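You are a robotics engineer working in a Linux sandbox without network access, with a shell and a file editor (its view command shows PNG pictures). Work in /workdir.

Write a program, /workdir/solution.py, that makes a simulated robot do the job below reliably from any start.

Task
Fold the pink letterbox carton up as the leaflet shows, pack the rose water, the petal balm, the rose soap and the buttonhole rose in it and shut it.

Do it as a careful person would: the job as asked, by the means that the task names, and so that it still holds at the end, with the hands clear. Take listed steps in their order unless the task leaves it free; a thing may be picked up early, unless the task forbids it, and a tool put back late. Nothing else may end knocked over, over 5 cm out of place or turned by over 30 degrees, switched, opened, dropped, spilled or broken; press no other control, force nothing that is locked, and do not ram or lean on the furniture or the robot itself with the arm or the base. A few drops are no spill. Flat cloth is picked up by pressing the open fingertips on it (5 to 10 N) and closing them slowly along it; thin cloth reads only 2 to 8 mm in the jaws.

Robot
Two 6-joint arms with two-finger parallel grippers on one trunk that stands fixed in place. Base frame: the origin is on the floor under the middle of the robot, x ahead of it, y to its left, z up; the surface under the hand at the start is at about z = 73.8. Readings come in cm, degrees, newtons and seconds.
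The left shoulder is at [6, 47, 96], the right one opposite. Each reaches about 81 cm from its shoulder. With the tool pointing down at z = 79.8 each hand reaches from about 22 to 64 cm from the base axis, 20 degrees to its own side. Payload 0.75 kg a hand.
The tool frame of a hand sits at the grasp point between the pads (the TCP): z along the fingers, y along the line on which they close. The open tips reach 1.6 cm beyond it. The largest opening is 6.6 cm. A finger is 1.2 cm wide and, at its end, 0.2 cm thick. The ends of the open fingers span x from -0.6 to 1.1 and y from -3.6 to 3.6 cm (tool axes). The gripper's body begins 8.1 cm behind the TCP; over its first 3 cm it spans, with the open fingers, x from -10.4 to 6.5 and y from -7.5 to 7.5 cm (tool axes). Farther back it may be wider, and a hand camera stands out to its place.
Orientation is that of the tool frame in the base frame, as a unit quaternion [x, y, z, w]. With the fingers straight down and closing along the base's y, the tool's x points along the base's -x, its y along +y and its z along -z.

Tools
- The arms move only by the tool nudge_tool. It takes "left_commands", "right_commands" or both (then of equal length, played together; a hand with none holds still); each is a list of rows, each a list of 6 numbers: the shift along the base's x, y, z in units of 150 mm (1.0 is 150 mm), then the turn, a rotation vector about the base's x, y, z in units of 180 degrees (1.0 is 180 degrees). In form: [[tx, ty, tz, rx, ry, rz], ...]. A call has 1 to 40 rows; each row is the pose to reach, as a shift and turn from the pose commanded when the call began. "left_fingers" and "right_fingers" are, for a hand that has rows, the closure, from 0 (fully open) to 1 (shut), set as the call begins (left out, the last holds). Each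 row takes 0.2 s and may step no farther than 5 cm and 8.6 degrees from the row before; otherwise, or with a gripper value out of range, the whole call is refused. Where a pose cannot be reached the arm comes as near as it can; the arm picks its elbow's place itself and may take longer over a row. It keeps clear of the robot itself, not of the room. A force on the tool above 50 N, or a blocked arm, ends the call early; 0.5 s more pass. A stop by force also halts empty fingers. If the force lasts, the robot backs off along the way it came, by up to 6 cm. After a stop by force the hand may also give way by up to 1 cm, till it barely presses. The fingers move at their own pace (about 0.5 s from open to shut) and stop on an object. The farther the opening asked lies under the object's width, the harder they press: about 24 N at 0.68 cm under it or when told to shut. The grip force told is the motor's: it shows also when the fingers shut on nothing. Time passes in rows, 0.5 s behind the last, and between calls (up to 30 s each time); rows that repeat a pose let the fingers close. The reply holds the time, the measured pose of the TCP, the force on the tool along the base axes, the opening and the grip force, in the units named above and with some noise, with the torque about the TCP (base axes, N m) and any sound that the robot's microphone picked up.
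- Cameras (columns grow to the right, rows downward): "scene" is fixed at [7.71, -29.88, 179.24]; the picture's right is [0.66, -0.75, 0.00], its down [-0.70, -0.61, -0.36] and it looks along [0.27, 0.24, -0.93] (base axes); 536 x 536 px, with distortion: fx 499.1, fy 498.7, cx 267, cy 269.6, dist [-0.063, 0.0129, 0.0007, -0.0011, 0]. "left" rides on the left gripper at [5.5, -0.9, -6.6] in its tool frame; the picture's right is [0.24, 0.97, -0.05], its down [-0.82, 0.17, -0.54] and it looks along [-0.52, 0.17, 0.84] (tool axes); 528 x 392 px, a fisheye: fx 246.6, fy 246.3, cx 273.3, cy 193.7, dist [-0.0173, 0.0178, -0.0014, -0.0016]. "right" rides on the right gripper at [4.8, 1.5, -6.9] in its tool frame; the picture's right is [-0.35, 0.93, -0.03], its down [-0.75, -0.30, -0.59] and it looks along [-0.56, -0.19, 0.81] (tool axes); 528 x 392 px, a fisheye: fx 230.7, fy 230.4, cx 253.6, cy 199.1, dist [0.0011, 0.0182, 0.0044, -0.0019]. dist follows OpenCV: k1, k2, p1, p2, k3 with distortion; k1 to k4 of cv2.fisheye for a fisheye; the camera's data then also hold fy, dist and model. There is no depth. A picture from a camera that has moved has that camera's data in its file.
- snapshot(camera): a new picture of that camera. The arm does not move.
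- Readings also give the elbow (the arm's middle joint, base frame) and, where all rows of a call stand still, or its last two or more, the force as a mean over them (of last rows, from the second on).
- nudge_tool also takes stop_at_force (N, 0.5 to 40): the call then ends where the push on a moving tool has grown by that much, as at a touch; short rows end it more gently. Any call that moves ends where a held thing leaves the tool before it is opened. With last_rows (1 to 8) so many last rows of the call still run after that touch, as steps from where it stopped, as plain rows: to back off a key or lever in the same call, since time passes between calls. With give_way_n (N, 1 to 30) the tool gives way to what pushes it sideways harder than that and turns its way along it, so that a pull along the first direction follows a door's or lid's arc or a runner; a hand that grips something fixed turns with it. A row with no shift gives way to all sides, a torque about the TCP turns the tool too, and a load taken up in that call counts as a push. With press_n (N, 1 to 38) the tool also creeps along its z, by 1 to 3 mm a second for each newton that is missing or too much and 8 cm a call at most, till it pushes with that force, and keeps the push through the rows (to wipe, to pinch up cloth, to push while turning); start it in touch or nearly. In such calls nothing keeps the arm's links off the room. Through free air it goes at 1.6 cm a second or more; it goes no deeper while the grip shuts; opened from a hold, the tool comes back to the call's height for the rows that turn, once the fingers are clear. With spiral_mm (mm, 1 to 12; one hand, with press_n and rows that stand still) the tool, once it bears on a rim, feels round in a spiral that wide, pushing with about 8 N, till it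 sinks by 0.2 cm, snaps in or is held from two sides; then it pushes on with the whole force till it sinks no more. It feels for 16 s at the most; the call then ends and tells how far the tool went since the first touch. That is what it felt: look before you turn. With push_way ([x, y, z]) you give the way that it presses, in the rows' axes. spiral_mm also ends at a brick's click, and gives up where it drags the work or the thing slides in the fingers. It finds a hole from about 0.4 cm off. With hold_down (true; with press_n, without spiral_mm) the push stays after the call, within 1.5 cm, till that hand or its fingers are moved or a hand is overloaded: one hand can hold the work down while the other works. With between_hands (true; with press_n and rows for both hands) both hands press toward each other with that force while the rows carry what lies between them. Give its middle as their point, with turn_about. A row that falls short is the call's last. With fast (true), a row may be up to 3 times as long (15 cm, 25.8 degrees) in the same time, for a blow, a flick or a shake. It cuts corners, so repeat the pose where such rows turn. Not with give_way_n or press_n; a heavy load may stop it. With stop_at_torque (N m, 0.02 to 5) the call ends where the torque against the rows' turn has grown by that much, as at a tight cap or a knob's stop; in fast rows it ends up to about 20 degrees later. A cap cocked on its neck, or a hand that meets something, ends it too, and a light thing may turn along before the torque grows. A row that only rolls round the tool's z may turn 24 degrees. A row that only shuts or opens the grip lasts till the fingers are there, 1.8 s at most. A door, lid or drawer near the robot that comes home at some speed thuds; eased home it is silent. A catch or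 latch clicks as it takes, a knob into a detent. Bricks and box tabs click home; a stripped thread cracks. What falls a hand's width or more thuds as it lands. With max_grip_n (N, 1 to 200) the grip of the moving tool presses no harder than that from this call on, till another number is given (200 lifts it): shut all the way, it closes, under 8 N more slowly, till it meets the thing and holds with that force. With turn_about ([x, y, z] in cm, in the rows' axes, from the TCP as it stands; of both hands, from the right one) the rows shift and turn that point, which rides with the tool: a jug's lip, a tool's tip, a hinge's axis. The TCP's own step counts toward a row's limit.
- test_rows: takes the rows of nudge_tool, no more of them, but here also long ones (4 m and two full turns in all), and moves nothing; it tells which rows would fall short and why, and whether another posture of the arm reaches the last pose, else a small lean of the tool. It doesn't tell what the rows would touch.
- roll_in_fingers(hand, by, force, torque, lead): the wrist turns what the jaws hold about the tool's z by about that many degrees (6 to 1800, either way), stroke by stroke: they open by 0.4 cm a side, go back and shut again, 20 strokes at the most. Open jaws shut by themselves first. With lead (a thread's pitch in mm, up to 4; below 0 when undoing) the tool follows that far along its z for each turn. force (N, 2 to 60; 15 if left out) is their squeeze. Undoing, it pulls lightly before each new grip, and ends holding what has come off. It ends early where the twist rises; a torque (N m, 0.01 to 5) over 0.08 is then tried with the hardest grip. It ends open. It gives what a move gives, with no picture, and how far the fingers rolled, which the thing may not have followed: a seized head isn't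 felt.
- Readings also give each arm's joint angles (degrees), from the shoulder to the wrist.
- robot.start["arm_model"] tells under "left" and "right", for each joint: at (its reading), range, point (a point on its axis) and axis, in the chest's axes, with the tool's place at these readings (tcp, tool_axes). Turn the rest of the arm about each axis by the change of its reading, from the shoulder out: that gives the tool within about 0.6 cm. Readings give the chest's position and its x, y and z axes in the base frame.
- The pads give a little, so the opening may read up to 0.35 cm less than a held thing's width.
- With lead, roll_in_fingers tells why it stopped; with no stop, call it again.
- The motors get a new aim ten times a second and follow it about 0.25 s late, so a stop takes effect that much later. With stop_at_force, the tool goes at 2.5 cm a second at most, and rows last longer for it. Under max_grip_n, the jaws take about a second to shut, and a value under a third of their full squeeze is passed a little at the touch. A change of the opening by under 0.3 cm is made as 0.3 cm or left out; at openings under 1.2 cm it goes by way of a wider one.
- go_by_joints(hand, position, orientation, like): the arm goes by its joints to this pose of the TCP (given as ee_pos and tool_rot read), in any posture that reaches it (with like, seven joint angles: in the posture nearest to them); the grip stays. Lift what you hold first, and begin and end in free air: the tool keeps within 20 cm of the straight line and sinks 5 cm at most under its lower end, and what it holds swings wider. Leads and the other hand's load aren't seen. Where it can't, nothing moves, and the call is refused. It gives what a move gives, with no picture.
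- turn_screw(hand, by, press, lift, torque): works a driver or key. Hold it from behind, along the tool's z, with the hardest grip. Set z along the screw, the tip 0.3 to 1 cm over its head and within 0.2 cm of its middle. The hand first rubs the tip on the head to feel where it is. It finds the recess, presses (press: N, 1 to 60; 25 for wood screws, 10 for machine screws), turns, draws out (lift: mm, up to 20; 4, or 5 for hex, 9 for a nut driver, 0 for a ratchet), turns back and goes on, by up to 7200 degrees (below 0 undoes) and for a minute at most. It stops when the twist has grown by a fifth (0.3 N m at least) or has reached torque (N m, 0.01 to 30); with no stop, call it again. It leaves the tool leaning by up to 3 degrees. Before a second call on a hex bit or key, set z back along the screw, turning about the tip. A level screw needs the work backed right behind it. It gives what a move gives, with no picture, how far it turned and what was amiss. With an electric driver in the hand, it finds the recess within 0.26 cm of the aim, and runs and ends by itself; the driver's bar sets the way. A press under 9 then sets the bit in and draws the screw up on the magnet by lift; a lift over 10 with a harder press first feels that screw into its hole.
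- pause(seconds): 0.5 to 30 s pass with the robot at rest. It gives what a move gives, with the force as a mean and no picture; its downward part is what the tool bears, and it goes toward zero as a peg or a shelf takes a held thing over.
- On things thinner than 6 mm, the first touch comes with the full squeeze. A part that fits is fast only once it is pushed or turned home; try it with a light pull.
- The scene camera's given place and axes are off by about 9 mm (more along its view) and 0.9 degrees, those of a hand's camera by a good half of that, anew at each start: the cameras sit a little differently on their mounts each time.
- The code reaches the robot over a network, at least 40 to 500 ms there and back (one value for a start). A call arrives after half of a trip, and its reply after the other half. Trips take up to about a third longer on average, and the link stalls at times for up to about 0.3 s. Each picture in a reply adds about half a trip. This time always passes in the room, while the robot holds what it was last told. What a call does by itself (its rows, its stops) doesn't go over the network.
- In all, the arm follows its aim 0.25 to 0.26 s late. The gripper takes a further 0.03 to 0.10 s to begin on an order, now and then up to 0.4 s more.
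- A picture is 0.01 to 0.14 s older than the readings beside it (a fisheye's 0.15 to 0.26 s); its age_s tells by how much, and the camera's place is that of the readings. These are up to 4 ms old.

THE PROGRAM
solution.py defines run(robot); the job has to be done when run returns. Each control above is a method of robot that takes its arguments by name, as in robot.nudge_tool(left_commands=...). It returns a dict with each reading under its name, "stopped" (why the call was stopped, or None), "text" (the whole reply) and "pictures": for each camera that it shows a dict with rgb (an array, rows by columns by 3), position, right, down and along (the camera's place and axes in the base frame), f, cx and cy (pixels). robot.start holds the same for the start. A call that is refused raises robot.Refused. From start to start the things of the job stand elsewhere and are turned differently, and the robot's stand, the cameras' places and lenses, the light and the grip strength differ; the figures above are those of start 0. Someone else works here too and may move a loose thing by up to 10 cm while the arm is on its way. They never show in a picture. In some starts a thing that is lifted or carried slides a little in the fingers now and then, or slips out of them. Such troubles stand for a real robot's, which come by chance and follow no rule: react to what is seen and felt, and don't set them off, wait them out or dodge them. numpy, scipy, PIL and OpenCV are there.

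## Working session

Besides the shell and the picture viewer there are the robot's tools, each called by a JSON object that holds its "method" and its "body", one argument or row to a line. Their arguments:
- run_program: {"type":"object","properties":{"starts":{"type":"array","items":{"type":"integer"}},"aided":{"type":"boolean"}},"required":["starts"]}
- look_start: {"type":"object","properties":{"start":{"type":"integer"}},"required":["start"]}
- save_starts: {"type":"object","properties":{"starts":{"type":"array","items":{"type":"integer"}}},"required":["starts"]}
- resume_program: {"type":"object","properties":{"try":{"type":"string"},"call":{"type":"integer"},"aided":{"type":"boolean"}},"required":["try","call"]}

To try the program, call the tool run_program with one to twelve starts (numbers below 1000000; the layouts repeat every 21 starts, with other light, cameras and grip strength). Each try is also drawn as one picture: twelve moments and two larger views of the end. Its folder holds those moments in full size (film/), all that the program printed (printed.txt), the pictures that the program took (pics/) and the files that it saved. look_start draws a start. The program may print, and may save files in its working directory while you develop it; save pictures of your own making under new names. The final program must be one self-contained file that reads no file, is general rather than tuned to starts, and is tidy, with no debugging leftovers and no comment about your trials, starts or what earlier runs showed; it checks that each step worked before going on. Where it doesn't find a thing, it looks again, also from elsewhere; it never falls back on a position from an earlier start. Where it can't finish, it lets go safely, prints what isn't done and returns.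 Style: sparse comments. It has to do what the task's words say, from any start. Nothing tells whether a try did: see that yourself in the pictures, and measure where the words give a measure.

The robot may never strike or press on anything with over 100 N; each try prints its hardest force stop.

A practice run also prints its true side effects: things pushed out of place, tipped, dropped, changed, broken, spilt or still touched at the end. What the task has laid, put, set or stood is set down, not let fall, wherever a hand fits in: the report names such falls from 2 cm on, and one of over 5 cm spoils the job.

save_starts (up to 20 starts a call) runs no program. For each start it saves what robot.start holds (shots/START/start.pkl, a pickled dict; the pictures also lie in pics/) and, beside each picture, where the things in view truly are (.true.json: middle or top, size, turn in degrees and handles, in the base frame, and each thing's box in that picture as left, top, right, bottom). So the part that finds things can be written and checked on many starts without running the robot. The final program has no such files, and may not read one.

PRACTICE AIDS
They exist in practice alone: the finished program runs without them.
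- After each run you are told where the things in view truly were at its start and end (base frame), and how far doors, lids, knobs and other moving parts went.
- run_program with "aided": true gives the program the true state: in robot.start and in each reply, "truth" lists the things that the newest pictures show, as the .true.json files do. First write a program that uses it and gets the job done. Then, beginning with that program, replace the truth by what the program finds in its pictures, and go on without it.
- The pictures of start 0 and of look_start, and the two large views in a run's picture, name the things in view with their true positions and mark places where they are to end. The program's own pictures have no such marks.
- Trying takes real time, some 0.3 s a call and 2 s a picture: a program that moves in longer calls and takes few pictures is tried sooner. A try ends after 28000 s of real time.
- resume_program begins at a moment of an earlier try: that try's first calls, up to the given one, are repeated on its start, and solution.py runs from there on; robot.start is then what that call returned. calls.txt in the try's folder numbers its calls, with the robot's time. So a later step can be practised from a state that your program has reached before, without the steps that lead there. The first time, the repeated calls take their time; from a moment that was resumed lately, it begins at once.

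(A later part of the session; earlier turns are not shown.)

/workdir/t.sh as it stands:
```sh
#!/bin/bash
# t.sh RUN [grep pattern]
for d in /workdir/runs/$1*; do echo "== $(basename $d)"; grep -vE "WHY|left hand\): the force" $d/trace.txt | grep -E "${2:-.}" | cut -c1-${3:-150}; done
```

{"method": "resume_program", "body": {
  "try": "083_start8",
  "call": 151,
  "aided": true
}}

```text
start 8: the program ran to its end; ended at 493 s after 58 calls; force stops 0; side effects: none; picture: runs/084_start8/film.png
truly, at the start (base frame, cm): pink letterbox carton middle [44.7, -16.4, 75.0], turned 42.0 degrees; rose water middle [30.3, -37.9, 76.1], turned -108.0 degrees; pink letterbox carton inside top [44.6, -16.2, 75.1], turned 42.0 degrees; petal balm middle [71.2, 18.6, 76.1], turned -24.0 degrees; rose soap middle [54.5, 38.4, 76.0], turned 159.0 degrees; buttonhole rose middle [41.5, -48.6, 77.4], turned -125.0 degrees; pink letterbox carton left front ear middle [42.4, -32.9, 75.0], turned to -0.0 degrees (shut 90.0, open 0.0); pink letterbox carton left side middle [35.2, -24.9, 75.0], turned to 0.0 degrees (shut 90.0, open 0.0); pink letterbox carton lid middle [30.6, -0.7, 75.0], turned to -0.0 degrees (shut 90.0, open 0.0); pink letterbox carton lid flap middle [24.0, 6.7, 75.0], turned to -0.0 degrees (shut 90.0, open 0.0); pink letterbox carton front wall middle [52.0, -24.4, 75.0], turned to -0.0 degrees (shut 90.0, open 0.0); pink letterbox carton right lid wing middle [39.1, 7.5, 75.0], turned to 0.0 degrees (shut 90.0, open 0.0); pink letterbox carton wall top middle [54.0, -26.6, 75.0], turned to -0.0 degrees (shut 90.0, open 0.0); pink letterbox carton left back ear middle [28.0, -16.9, 75.0], turned to 0.0 degrees (shut 90.0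, open 0.0); pink letterbox carton left lid wing middle [21.6, -8.3, 75.0], turned to 0.0 degrees (shut 90.0, open 0.0); pink letterbox carton inner wall middle [55.9, -28.8, 75.0], turned to -0.0 degrees (shut 90.0, open 0.0)
truly, at the end (base frame, cm): pink letterbox carton middle [44.1, -7.2, 75.0], turned 2.0 degrees; rose water middle [30.3, -37.9, 76.1], turned -108.0 degrees; pink letterbox carton inside top [44.1, -7.0, 75.1], turned 2.0 degrees; petal balm middle [71.2, 18.6, 76.1], turned -24.0 degrees; rose soap middle [54.5, 38.4, 76.0], turned 159.0 degrees; buttonhole rose middle [41.5, -48.6, 77.4], turned -125.0 degrees; pink letterbox carton wall top middle [44.4, -15.0, 80.3], turned to 80.0 degrees (shut 90.0, open 0.0); pink letterbox carton inner wall middle [44.4, -14.6, 77.8], turned to 99.1 degrees (shut 90.0, open 0.0); pink letterbox carton front wall middle [44.4, -15.3, 77.6], turned to 89.5 degrees (shut 90.0, open 0.0); pink letterbox carton right side middle [54.3, -6.8, 77.6], turned to 89.4 degrees (shut 90.0, open 0.0); pink letterbox carton left side middle [33.9, -7.5, 77.6], turned to 89.4 degrees (shut 90.0, open 0.0); pink letterbox carton left front ear middle [37.1, -15.2, 77.6], turned to 89.6 degrees (shut 90.0, open 0.0); pink letterbox carton left back ear middle [31.6, 2.4, 77.6], turned to -41.2 degrees (shut 90.0, open 0.0); pink letterbox carton back wall middle [43.7, 3.7, 75.0], turned to -0.0 degrees (shut 90.0, open 0.0); pink letterbox carton right back ear middle [55.7, 3.4, 77.6], turned to -37.6 degrees (shut 90.0, open 0.0); pink letterbox carton left lid wing middle [31.6, 13.9, 75.0], turned to 0.1 degrees (shut 90.0, open 0.0)
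truly, parts that move: pink letterbox carton left front ear turns from 90 (shut) to 0 (open) degrees: -0 at the start, -67.7 to 147 on the way, 89.6 at the end; pink letterbox carton left side turns from 90 (shut) to 0 (open) degrees: 0 at the start, 0 to 159.8 on the way, 89.4 at the end; pink letterbox carton lid turns from 90 (shut) to 0 (open) degrees: -0 at the start, -0 to -0 on the way, 0 at the end; pink letterbox carton lid flap turns from 90 (shut) to 0 (open) degrees: -0 at the start, -0 to 0.1 on the way, 0.1 at the end; pink letterbox carton front wall turns from 90 (shut) to 0 (open) degrees: -0 at the start, -0 to 90.8 on the way, 89.5 at the end; pink letterbox carton right lid wing turns from 90 (shut) to 0 (open) degrees: 0 at the start, 0 to 0.1 on the way, 0 at the end; pink letterbox carton wall top turns from 90 (shut) to 0 (open) degrees: -0 at the start, -0 to 80 on the way, 80 at the end; pink letterbox carton left back ear turns from 90 (shut) to 0 (open) degrees: 0 at the start, -74.7 to 1 on the way, -41.2 at the end
```

```bash
cd /workdir && wc -l src/*.py dev/*.py
```

```text
   170 src/a_geometry.py
   103 src/b_carton.py
    68 src/c_blank.py
   199 src/d_arms.py
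    94 src/e_calibrate.py
   128 src/f_track.py
    95 src/g_gifts.py
    59 src/g_grips.py
   189 src/h_job.py
   284 src/i_fold.py
   166 src/j_pack.py
    72 src/k_shut.py
    37 src/l_run.py
    78 dev/aid.py
    27 dev/base0.py
    75 dev/base1.py
   103 dev/devtail.py
     5 dev/ed.py
    25 dev/evg.py
    41 dev/evs.py
    27 dev/evt.py
     8 dev/exp.py
    38 dev/exp_side.py
    48 dev/feas.py
    13 dev/feas2.py
    53 dev/fit1.py
    25 dev/kincal.py
    28 dev/lib.py
    50 dev/model1.py
    15 dev/show.py
   234 dev/steps.py
   234 dev/steps_073.py
    34 dev/util.py
    14 dev/vc.py
    13 dev/vg.py
     9 dev/vl.py
    11 dev/vz.py
  2872 total
```

```bash
cd /workdir && ./t.sh 084 | head -120
```

```text
== 084_start8
resumed /workdir/runs/083_start8/ck_151.pkl
402s lock the front [163] c43.4,-7.0 y0 front=90 inner=119 fe-=90 side-=88 fe+=90 side+=88 top=60 a0.59 
  press [-7.17 -7.69  5.89] 15.8 0.82 [167] c43.4,-7.0 y0 
  press [-6.9  -7.85  5.85] 18.9 0.82 [171] c43.4,-7.0 y0 inner=114 top=66
  press [-6.93 -6.54  4.62] 15.3 0.82 [175] c43.4,-7.0 y0 
437s lock the front [182] c43.7,-6.9 y0 front=52 inner=70 fe-=86 fe+=87 top=38 a0.59 
475s lock the front [201] c44.0,-7.0 y1 front=90 inner=118 fe-=90 fe+=90 top=61 a0.58  ERR [-0.43  0.07] -0.4
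  !! 203 {'heard': 'click, click'}
  press [-7.13 -7.7   5.71] 17.2 0.89 [203] c44.0,-7.0 y1 inner=100 top=80
491s lock the front [209] c44.1,-7.2 y2 front=90 inner=99 top=80 a0.52  ERR [-0.37  0.03] -0.0
```

```bash
cd /workdir && cat src/a_geometry.py src/b_carton.py src/d_arms.py
```

```text
"""Folds the letterbox carton, packs the four gifts in it and shuts it."""
import re
from functools import lru_cache

import cv2
import numpy as np
from numpy.lib.stride_tricks import sliding_window_view
from scipy.optimize import least_squares
from scipy.spatial.transform import Rotation

HANDS = ('left', 'right')
SIDE = {'left': 1, 'right': -1}
REACH = 59.2
OPEN = 6.6


class Missed(Exception):
    """An attempt at a step went wrong."""


class Failed(Exception):
    """The job cannot be finished."""


# ---------------------------------------------------------------- geometry

def vec(*values):
    return np.array(values, float)


X, Y, UP = np.eye(3)


def unit(v):
    v = np.asarray(v, float)
    return v / np.linalg.norm(v)


def sin(deg):
    return np.sin(np.radians(deg))


def cos(deg):
    return np.cos(np.radians(deg))


def wrap(deg):
    return (deg + 180) % 360 - 180


def heading(v):
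    return np.degrees(np.arctan2(v[1], v[0]))


def rot(axis, deg):
    x, y, z = axis
    K = np.array([[0, -z, y], [z, 0, -x], [-y, x, 0]]) / np.sqrt(x * x + y * y + z * z)
    return np.eye(3) + sin(deg) * K + (1 - cos(deg)) * K @ K


def turn(rotvec):
    return Rotation.from_rotvec(rotvec, degrees=True).as_matrix()


def turn_of(R):
    return Rotation.from_matrix(R).as_rotvec(degrees=True)


def frame(z, x):
    z = unit(z)
    x = unit(x - z * (x @ z))
    return np.column_stack([x, np.cross(z, x), z])


def lean(way, deg):
    """Direction that points down, tipped by deg toward a level way."""
    return unit([way[0], way[1], 0]) * sin(deg) - UP * cos(deg)


def between(a, b, t):
    return a[0] + (b[0] - a[0]) * t, turn(turn_of(b[1] @ a[1].T) * t) @ a[1]


DOWN = frame(-UP, -X)


def shoulder(hand):
    return vec(6, 47 * SIDE[hand], 96)


def stretch(hand, p, R):
    return np.linalg.norm(p - 19.97 * R[:, 2] - shoulder(hand))


def joints(hand, p, R):
    w = p - 19.97 * R[:, 2] - shoulder(hand)
    a, b, d = 30.585, 30.0, np.clip(np.linalg.norm(w), 1, 60.58)
    crank = np.arctan2(5.955, 30)
    waist = heading(w)
    lift = np.degrees(np.arctan2(np.hypot(w[0], w[1]), w[2]) - np.arccos((a * a + d * d - b * b) / (2 * a * d)) - crank)
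    bend = np.degrees(np.pi - np.arccos((a * a + b * b - d * d) / (2 * a * b)) + crank)
    M = (rot(UP, waist) @ rot(Y, lift + bend)).T @ R
    return vec(waist, lift, bend, heading(M[:, 2]), np.degrees(np.arccos(np.clip(M[2, 2], -1, 1))), heading([-M[2, 0], M[2, 1]]))


def arm_chain(hand, q):
    """Elbow, wrist, TCP and tool axes at the joint angles q."""
    upper = rot(UP, q[0]) @ rot(Y, q[1])
    fore = upper @ rot(Y, q[2])
    R = fore @ rot(UP, q[3]) @ rot(Y, q[4]) @ rot(UP, q[5])
    elbow = shoulder(hand) + upper @ vec(5.955, 0, 30)
    wrist = elbow + 30 * fore[:, 2]
    return elbow, wrist, wrist + 19.97 * R[:, 2], R


# ---------------------------------------------------------------- cameras

class View:
    """A picture together with its camera."""

    def __init__(self, picture):
        self.rgb = np.asarray(picture['rgb'], np.float32)
        self.p = vec(*picture['position'])
        self.R = Rotation.from_matrix(np.column_stack([picture[k] for k in ('right', 'down', 'along')])).as_matrix()
        self.f = vec(picture['f'], picture.get('fy', picture['f']))
        self.c = vec(picture['cx'], picture['cy'])
        self.fisheye = picture.get('model') == 'fisheye'
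        self.dist = np.r_[picture.get('dist', []), np.zeros(5)]

    def moved(self, shift, rotvec, about):
        other = View.__new__(View)
        other.__dict__.update(self.__dict__)
        R = turn(rotvec)
        other.p, other.R = R @ (self.p - about) + about + shift, R @ self.R
        return other

    def _lens(self, c):
        d = self.dist
        if self.fisheye:
            r = np.hypot(c[..., 0], c[..., 1]) + 1e-9
            t = np.minimum(np.arctan2(r, c[..., 2]), 1.6)
            return c[..., :2] * (t * (1 + t ** 2 * (d[0] + t ** 2 * (d[1] + t ** 2 * (d[2] + t ** 2 * d[3])))) / r)[..., None]
        depth = np.maximum(c[..., 2], 1e-3)
        a, b = c[..., 0] / depth, c[..., 1] / depth
        r2 = np.minimum(a * a + b * b, 2.0)
        k = 1 + r2 * (d[0] + r2 * (d[1] + r2 * d[4]))
        return np.stack([a * k + 2 * d[2] * a * b + d[3] * (r2 + 2 * a * a), b * k + d[2] * (r2 + 2 * b * b) + 2 * d[3] * a * b], -1)

    def project(self, points):
        return self._lens((points - self.p) @ self.R) * self.f + self.c

    def rays(self, pixels):
        goal = (np.asarray(pixels, float) - self.c) / self.f
        m = goal.copy()
        for _ in range(8):
            r = np.linalg.norm(m, axis=-1, keepdims=True) + 1e-9
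            c = np.concatenate([m * np.sin(r) / r, np.cos(r)] if self.fisheye else [m, np.ones_like(r)], -1)
            m = m + goal - self._lens(c)
        return (c / np.linalg.norm(c, axis=-1, keepdims=True)) @ self.R.T

    def on_level(self, pixels, z):
        d = self.rays(pixels)
        return self.p + d * ((z - self.p[2]) / np.minimum(d[..., 2:], -1e-3))


def sample(image, pixels, outside=0, nearest=False):
    uv = np.asarray(pixels, np.float32)
    return cv2.remap(image, uv[..., 0], uv[..., 1], cv2.INTER_NEAREST if nearest else cv2.INTER_LINEAR, borderValue=outside)


# ---------------------------------------------------------------- the carton
# Carton frame: origin under the middle of its bottom, +Y toward the lid, Z up. '+' and '-' name the two X sides.

HALF = 0.14


def blank_panels():
    """name: (parent, point on its crease, crease axis, outline), as the blank lies flat."""
    def both(half):
        return half + [(-x, y) for x, y in half[::-1]]

    panels = {
        'bottom': (None, (0, 0), (1, 0), both([(10.15, -8.15), (10.15, 8.15)])),
        'front': ('bottom', (0, -8.15), (-1, 0), both([(10.2, -13.5), (10.2, -8.15)])),
        'top': ('front', (0, -13.5), (-1, 0), both([(9.9, -14.2), (9.9, -13.5)])),
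        'inner': ('top', (0, -14.2), (-1, 0),
                  both([(3.9, -19.3), (4.1, -19.6), (7.1, -19.6), (7.3, -19.3), (9.55, -19.3), (9.9, -14.2)])),
        'back': ('bottom', (0, 8.15), (1, 0), both([(10.2, 8.15), (10.2, 13.45)])),
        'lid': ('back', (0, 13.45), (1, 0), both([(9.7, 13.45), (9.7, 28.7)])),
        'flap': ('lid', (0, 28.7), (1, 0), both([(9.2, 28.7), (8.0, 33.2)]))}
    paired = {
        'side': ('bottom', (10.15, 0), (0, -1), [(10.15, -7.8), (15.45, -7.8), (15.45, 7.8), (10.15, 7.8)]),
        'front ear': ('side', (0, -7.8), (-1, 0), [(10.5, -7.8), (10.5, -13.8), (14.25, -13.8), (15.15, -11.85), (15.15, -7.8)]),
        'back ear': ('side', (0, 7.8), (1, 0), [(15.3, 7.8), (15.3, 11.85), (14.3, 13.8), (10.5, 13.8), (10.5, 7.8)]),
        'wing': ('lid', (9.7, 0), (0, -1), [(9.7, 13.95), (11.0, 14.6), (12.6, 16.2), (14.2, 18.9), (14.2, 26.3), (9.7, 28.0)])}
    for s, sign in ((1, '+'), (-1, '-')):
        for name, (parent, at, axis, outline) in paired.items():
            panels[name + sign] = (parent + sign * (parent == 'side'), (s * at[0], at[1]), (axis[0], s * axis[1]),
                                   [(s * x, y) for x, y in outline][::s])
    return panels


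PANELS = blank_panels()
NAMES = list(PANELS)
OUTLINES = [np.array(panel[3], np.float32) for panel in PANELS.values()]


def edge_samples(step=0.5):
    """Points along the outlines and slots: panel number, place, outward normal and the panel beyond, if any."""
    slots = [(0, np.array([(c - 1.8, -7.8), (c - 1.8, -7.35), (c + 1.8, -7.35), (c + 1.8, -7.8)])) for c in (5.6, -5.6)]
    rows = []
    for k, (panel, loop) in enumerate(list(enumerate(OUTLINES)) + slots):
        for a, b in zip(loop, np.roll(loop, -1, 0)):
            n = max(1, int(np.linalg.norm(b - a) / step))
            out = unit([b[1] - a[1], a[0] - b[0]])
            for t in (np.arange(n) + 0.5) / n:
                p = a + (b - a) * t
                beyond = tuple(map(float, p + 0.03 * out))
                others = [i for i, o in enumerate(OUTLINES) if k < len(OUTLINES) and cv2.pointPolygonTest(o, beyond, False) > 0]
                rows.append([panel, *p, 0, *out, 0, max(others, default=-1)])
    rows = np.array(rows)
    return rows[:, 0].astype(int), rows[:, 1:4], rows[:, 4:7], rows[:, 7].astype(int)


EDGE_PANEL, EDGE_AT, EDGE_OUT, EDGE_BEYOND = edge_samples()
EDGE_CREASE = EDGE_BEYOND >= 0


class Carton:
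    """Where the carton stands and how far each crease is folded."""

    def __init__(self, origin, yaw, angles=None):
        self.origin, self.yaw, self.R = vec(*origin), yaw, rot(UP, yaw)
        self.angles = {name: 0.0 for name in NAMES[1:]} | (angles or {})
        self.poses = {'bottom': (self.origin + HALF * UP, self.R)}
        for name in NAMES[1:]:
            parent, at, axis, _ = PANELS[name]
            (t, R), fold, o = self.poses[parent], rot((*axis, 0), self.angles[name]), vec(*at, 0)
            self.poses[name] = (t + R @ (o - fold @ o), R @ fold)

    def folded(self, angles):
        return Carton(self.origin, self.yaw, self.angles | angles)

    def apart(self, other):
        """How far this pose lies from another, at the front or the back wall."""
        return max(np.linalg.norm(self.at(0, y, 0) - other.at(0, y, 0)) for y in (-8, 8))

    def at(self, x, y, z):
        return self.origin + self.R @ vec(x, y, z)

    def way(self, x, y, z=0):
        return self.R @ vec(x, y, z)

    def local(self, points):
        return (points - self.origin) @ self.R

    def to_base(self, p, R):
        return self.at(*p), self.R @ R

    def to_local(self, p, R):
        return self.local(p), self.R.T @ R

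    def on(self, name, x, y, z=0):
        t, R = self.poses[name]
        return t + R @ vec(x, y, z)

    def edges(self):
        """Edge samples in the base frame: place, outward normal and the panel's normal."""
        t = np.array([self.poses[n][0] for n in NAMES])[EDGE_PANEL]
        R = np.array([self.poses[n][1] for n in NAMES])[EDGE_PANEL]
        return t + np.einsum('nij,nj->ni', R, EDGE_AT), np.einsum('nij,nj->ni', R, EDGE_OUT), R[:, :, 2]


# ---------------------------------------------------------------- the arms

STIFFNESS = vec(147, 265, 300, 75, 117, 40)
TIP = vec(0.27, 0, 1.6)


def tip_at(point, R, side=0.0, push=(0, 0, 0)):
    """Waypoint that puts the fingertips' middle, or a point that far to its side, on a point."""
    return point - R @ (TIP + side * Y), R, vec(*push)


class Arm:
    """One arm: its calibration and the state of the friction compensation. Poses are true poses of the TCP."""

    def __init__(self, hand, reply):
        self.hand = hand
        self.offsets, self.shift, self.mount = np.zeros(6), np.zeros(3), np.zeros(6)
        self.band = vec(0.16, 1.25, 0.45, 0.15, 0.25, 0.35)
        self.sag = vec(0, 1.45, 0.4, 0, 0, 0)
        self.force, self.grips = np.zeros(3), False
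        self.going, self.bias = np.zeros(6), np.zeros(6)
        self.read(reply)
        self.sent = (self.raw[0], DOWN if np.linalg.norm(turn_of(self.raw[1] @ DOWN.T)) < 5 else self.raw[1])
        self.aim = self.pose

    def read(self, reply):
        self.raw = vec(*reply[self.hand + '_ee_pos']), Rotation.from_quat(reply[self.hand + '_tool_rot']).as_matrix()
        self.q = joints(self.hand, *self.raw)
        self.opening, self.load = reply[self.hand + '_opening'], reply[self.hand + '_ft_force'][2]

    def halt(self, sent):
        self.sent, self.aim, self.force, self.bias, self.going = sent, self.pose, np.zeros(3), np.zeros(6), np.zeros(6)

    @property
    def pose(self):
        _, _, p, R = arm_chain(self.hand, self.q + self.offsets)
        return p + self.shift, R

    @property
    def lag(self):
        return self.pose[0] - self.aim[0]

    def joints_for(self, pose):
        return joints(self.hand, pose[0] - self.shift, pose[1]) - self.offsets

    def give(self, q, force):
        """How far the joints yield when the fingertips push with a force."""
        at = arm_chain(self.hand, q)[2]
        levers = np.array([arm_chain(self.hand, q + 0.1 * e)[2] - at for e in np.eye(6)]) / np.radians(0.1) / 100
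        return np.degrees(levers @ force / STIFFNESS)

    def command(self, pose, force):
        """The pose to send so that the soft, sticky joints go on to the given one and push there with the force."""
        q = self.joints_for(pose)
        self.going = np.clip(self.going + wrap(q - self.joints_for(self.aim)) / 0.12, -1, 1)
        self.aim, self.force = pose, force
        lead = self.band * self.going - self.sag + self.bias + (self.give(q, force) if force.any() else 0)
        return arm_chain(self.hand, q + lead)[2:]

    def route(self, goal, height):
        """Poses that rise to a height, cross over while the wrist turns within its range, and come down on the goal."""
        self.bias = np.zeros(6)
        ends = [(np.r_[p[:2], max(p[2], height)], R) for p, R in (self.aim, goal[:2])]
        a, b = (self.joints_for(pose) for pose in ends)
        poses = ends[:1]
        for t in np.linspace(0, 1, 2 + int(abs(b - a).max() / 24))[1:-1]:
            p, q = ends[0][0] + (ends[1][0] - ends[0][0]) * t, a + (b - a) * t
            for _ in range(4):
                R = arm_chain(self.hand, q + self.offsets)[3]
                q[:3] = (q[:3] + self.joints_for((p, R))[:3]) / 2
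            poses.append((p, R))
        return poses + [ends[1], goal]

    def tip(self, side=0.0):
        p, R = self.pose
        return p + R @ (TIP + side * Y)

    def true_view(self, view):
        """The hand camera's picture with its calibrated place."""
        (p0, R0), (p, R) = self.raw, self.pose
        return view.moved(p + R @ self.mount[:3] - p0, turn_of(R @ turn(self.mount[3:]) @ R0.T), p0)


class Rig:
    """Moves the arms and takes pictures."""

    def __init__(self, robot):
        self.robot = robot
        self.arms = {hand: Arm(hand, robot.start) for hand in HANDS}
        self.scene, self.heard = None, ''

    def call(self, name, **arguments):
        try:
            reply = getattr(self.robot, name)(**arguments)
        except self.robot.Refused as why:
            raise Missed(f'{name} was refused: {why}') from why
        self.heard += str(reply.get('heard', ''))
        if 'left_ee_pos' in reply:
            for arm in self.arms.values():
                arm.read(reply)
        return reply

    def go(self, hand, pose):
        """Go by the joints, which also makes the commanded pose known again."""
        arm = self.arms[hand]
        q = arm.joints_for(pose)
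        p, R = arm_chain(hand, q)[2:]
        posture = np.insert(q * [-SIDE[hand], 1, 1, -SIDE[hand], 1, -SIDE[hand]], 2, 0)
        self.call('go_by_joints', hand=hand, position=p.tolist(), orientation=Rotation.from_matrix(R).as_quat().tolist(), like=posture.tolist())
        arm.sent, arm.aim, arm.bias, arm.going, arm.force = (p, R), pose, np.zeros(6), np.zeros(6), np.zeros(3)

    def picture(self, camera):
        return View(self.call('snapshot', camera=camera)['pictures'][camera])

    def view(self, camera):
        """A new picture, with the camera in its calibrated place."""
        view = self.picture(camera)
        if camera in HANDS:
            return self.arms[camera].true_view(view)
        view.p, view.R = self.scene.p, self.scene.R
        return view

    def move(self, paths, step=2.5, rest=0, fingers=None, **options):
        """Take the hands along their waypoints (place, axes and perhaps a push), together; tells why it was stopped, if it was."""
        paths = {hand: path if isinstance(path, list) else [path] for hand, path in paths.items()}
        wanted = {hand: [] for hand in paths}
        for k in range(max(map(len, paths.values())) + rest):
            legs = {hand: ((*self.arms[hand].aim, self.arms[hand].force), (*path[min(k, len(path) - 1)], np.zeros(3)))
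                    for hand, path in paths.items()}
            n = max(1, *(int(np.ceil(max(np.linalg.norm(b[0] - a[0]) / step, np.linalg.norm(turn_of(b[1] @ a[1].T)) / 6,
                                         np.linalg.norm(b[2] - a[2]) / 7))) for a, b in legs.values()))
            for hand, (a, b) in legs.items():
                wanted[hand] += [self.arms[hand].command(between(a, b, t), a[2] + (b[2] - a[2]) * t) for t in np.arange(1, n + 1) / n]
        for hand, closure in (fingers or {}).items():
            options[hand + '_fingers'], self.arms[hand].grips = float(closure), False
        return self.send(wanted, **options)

    def send(self, wanted, **options):
        rows = {hand: [self.arms[hand].sent] for hand in wanted}
        for poses in zip(*wanted.values()):
            legs = {hand: (rows[hand][-1], within_reach(hand, pose)) for hand, pose in zip(wanted, poses)}
            n = max(1, *(int(np.ceil(max(np.linalg.norm(b[0] - a[0]) / 4.8, np.linalg.norm(turn_of(b[1] @ a[1].T)) / 8.2)))
                         for a, b in legs.values()))
            for hand, (a, b) in legs.items():
                rows[hand] += [between(a, b, (i + 1) / n) for i in range(n)]
        done, total = 0, len(rows[hand]) - 1
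        while done < total:
            n = min(40, total - done)
            while any(np.linalg.norm(turn_of(R @ r[done][1].T)) > 100 for r in rows.values() for _, R in r[done:done + n + 1]):
                n -= 1
            for hand, r in rows.items():
                p0, R0 = r[done]
                options[hand + '_commands'] = [np.r_[(p - p0) / 15, turn_of(R @ R0.T) / 180].tolist() for p, R in r[done + 1:done + n + 1]]
            reply = self.call('nudge_tool', **options)
            for hand, r in rows.items():
                self.arms[hand].sent = r[done + n]
            lost = re.search(r'row (\d+) \((\w+) hand\): the held thing left', reply['stopped'] or '')
            if lost and not self.arms[lost[2]].grips:
                return self.resume({hand: r[done + min(int(lost[1]), n):] for hand, r in rows.items()}, **options)
            if reply['stopped']:
                for arm in self.arms.values():
                    arm.halt(arm.raw)
                return reply['stopped']
            short = re.search(r'\(row (\d+): (.*?); short by ([\d.]+) cm', ' '.join(str(v) for k, v in reply.items() if 'out of reach' in k))
            if short:
                for hand, r in rows.items():
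                    a, b = r[done + int(short[1]) - 1], r[done + int(short[1])]
                    missing = float(short[3]) * any(k.startswith(hand + ' hand out') for k in reply)
                    self.arms[hand].halt(between(b, a, min(1, missing / (np.linalg.norm(b[0] - a[0]) + 1e-6))))
                return short[2]
            done += n
        return None

    def resume(self, rest, **options):
        """Go on after a stop that came only because card sprang away from between the jaws."""
        wanted = {hand: rest.get(hand, [arm.sent] * max(map(len, rest.values()))) for hand, arm in self.arms.items()}
        for arm in self.arms.values():
            arm.sent = arm.raw
        return self.send(wanted, **options)

    def settle(self, *hands, within=0.2, tries=3, most=3.0):
        """Correct the commands until the hands stand where they were aimed; tells whether they do."""
        for attempt in range(tries + 1):
            off = [self.arms[h] for h in hands if np.linalg.norm(self.arms[h].lag) > within]
            if not off or attempt == tries:
                return not off
            for arm in off:
                error = wrap(arm.joints_for((arm.aim[0], arm.pose[1]) if attempt else arm.aim) - arm.q)
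                arm.going = np.where(abs(error) > 0.1, np.sign(error), arm.going)
                arm.bias = np.clip(arm.bias + 0.9 * error, -most, most)
            self.move({arm.hand: arm.aim for arm in off})


def within_reach(hand, pose, reach=REACH):
    p, R = pose
    wrist = p - 19.97 * R[:, 2] - shoulder(hand)
    return p - wrist * max(0.0, 1 - reach / np.linalg.norm(wrist)), R
```

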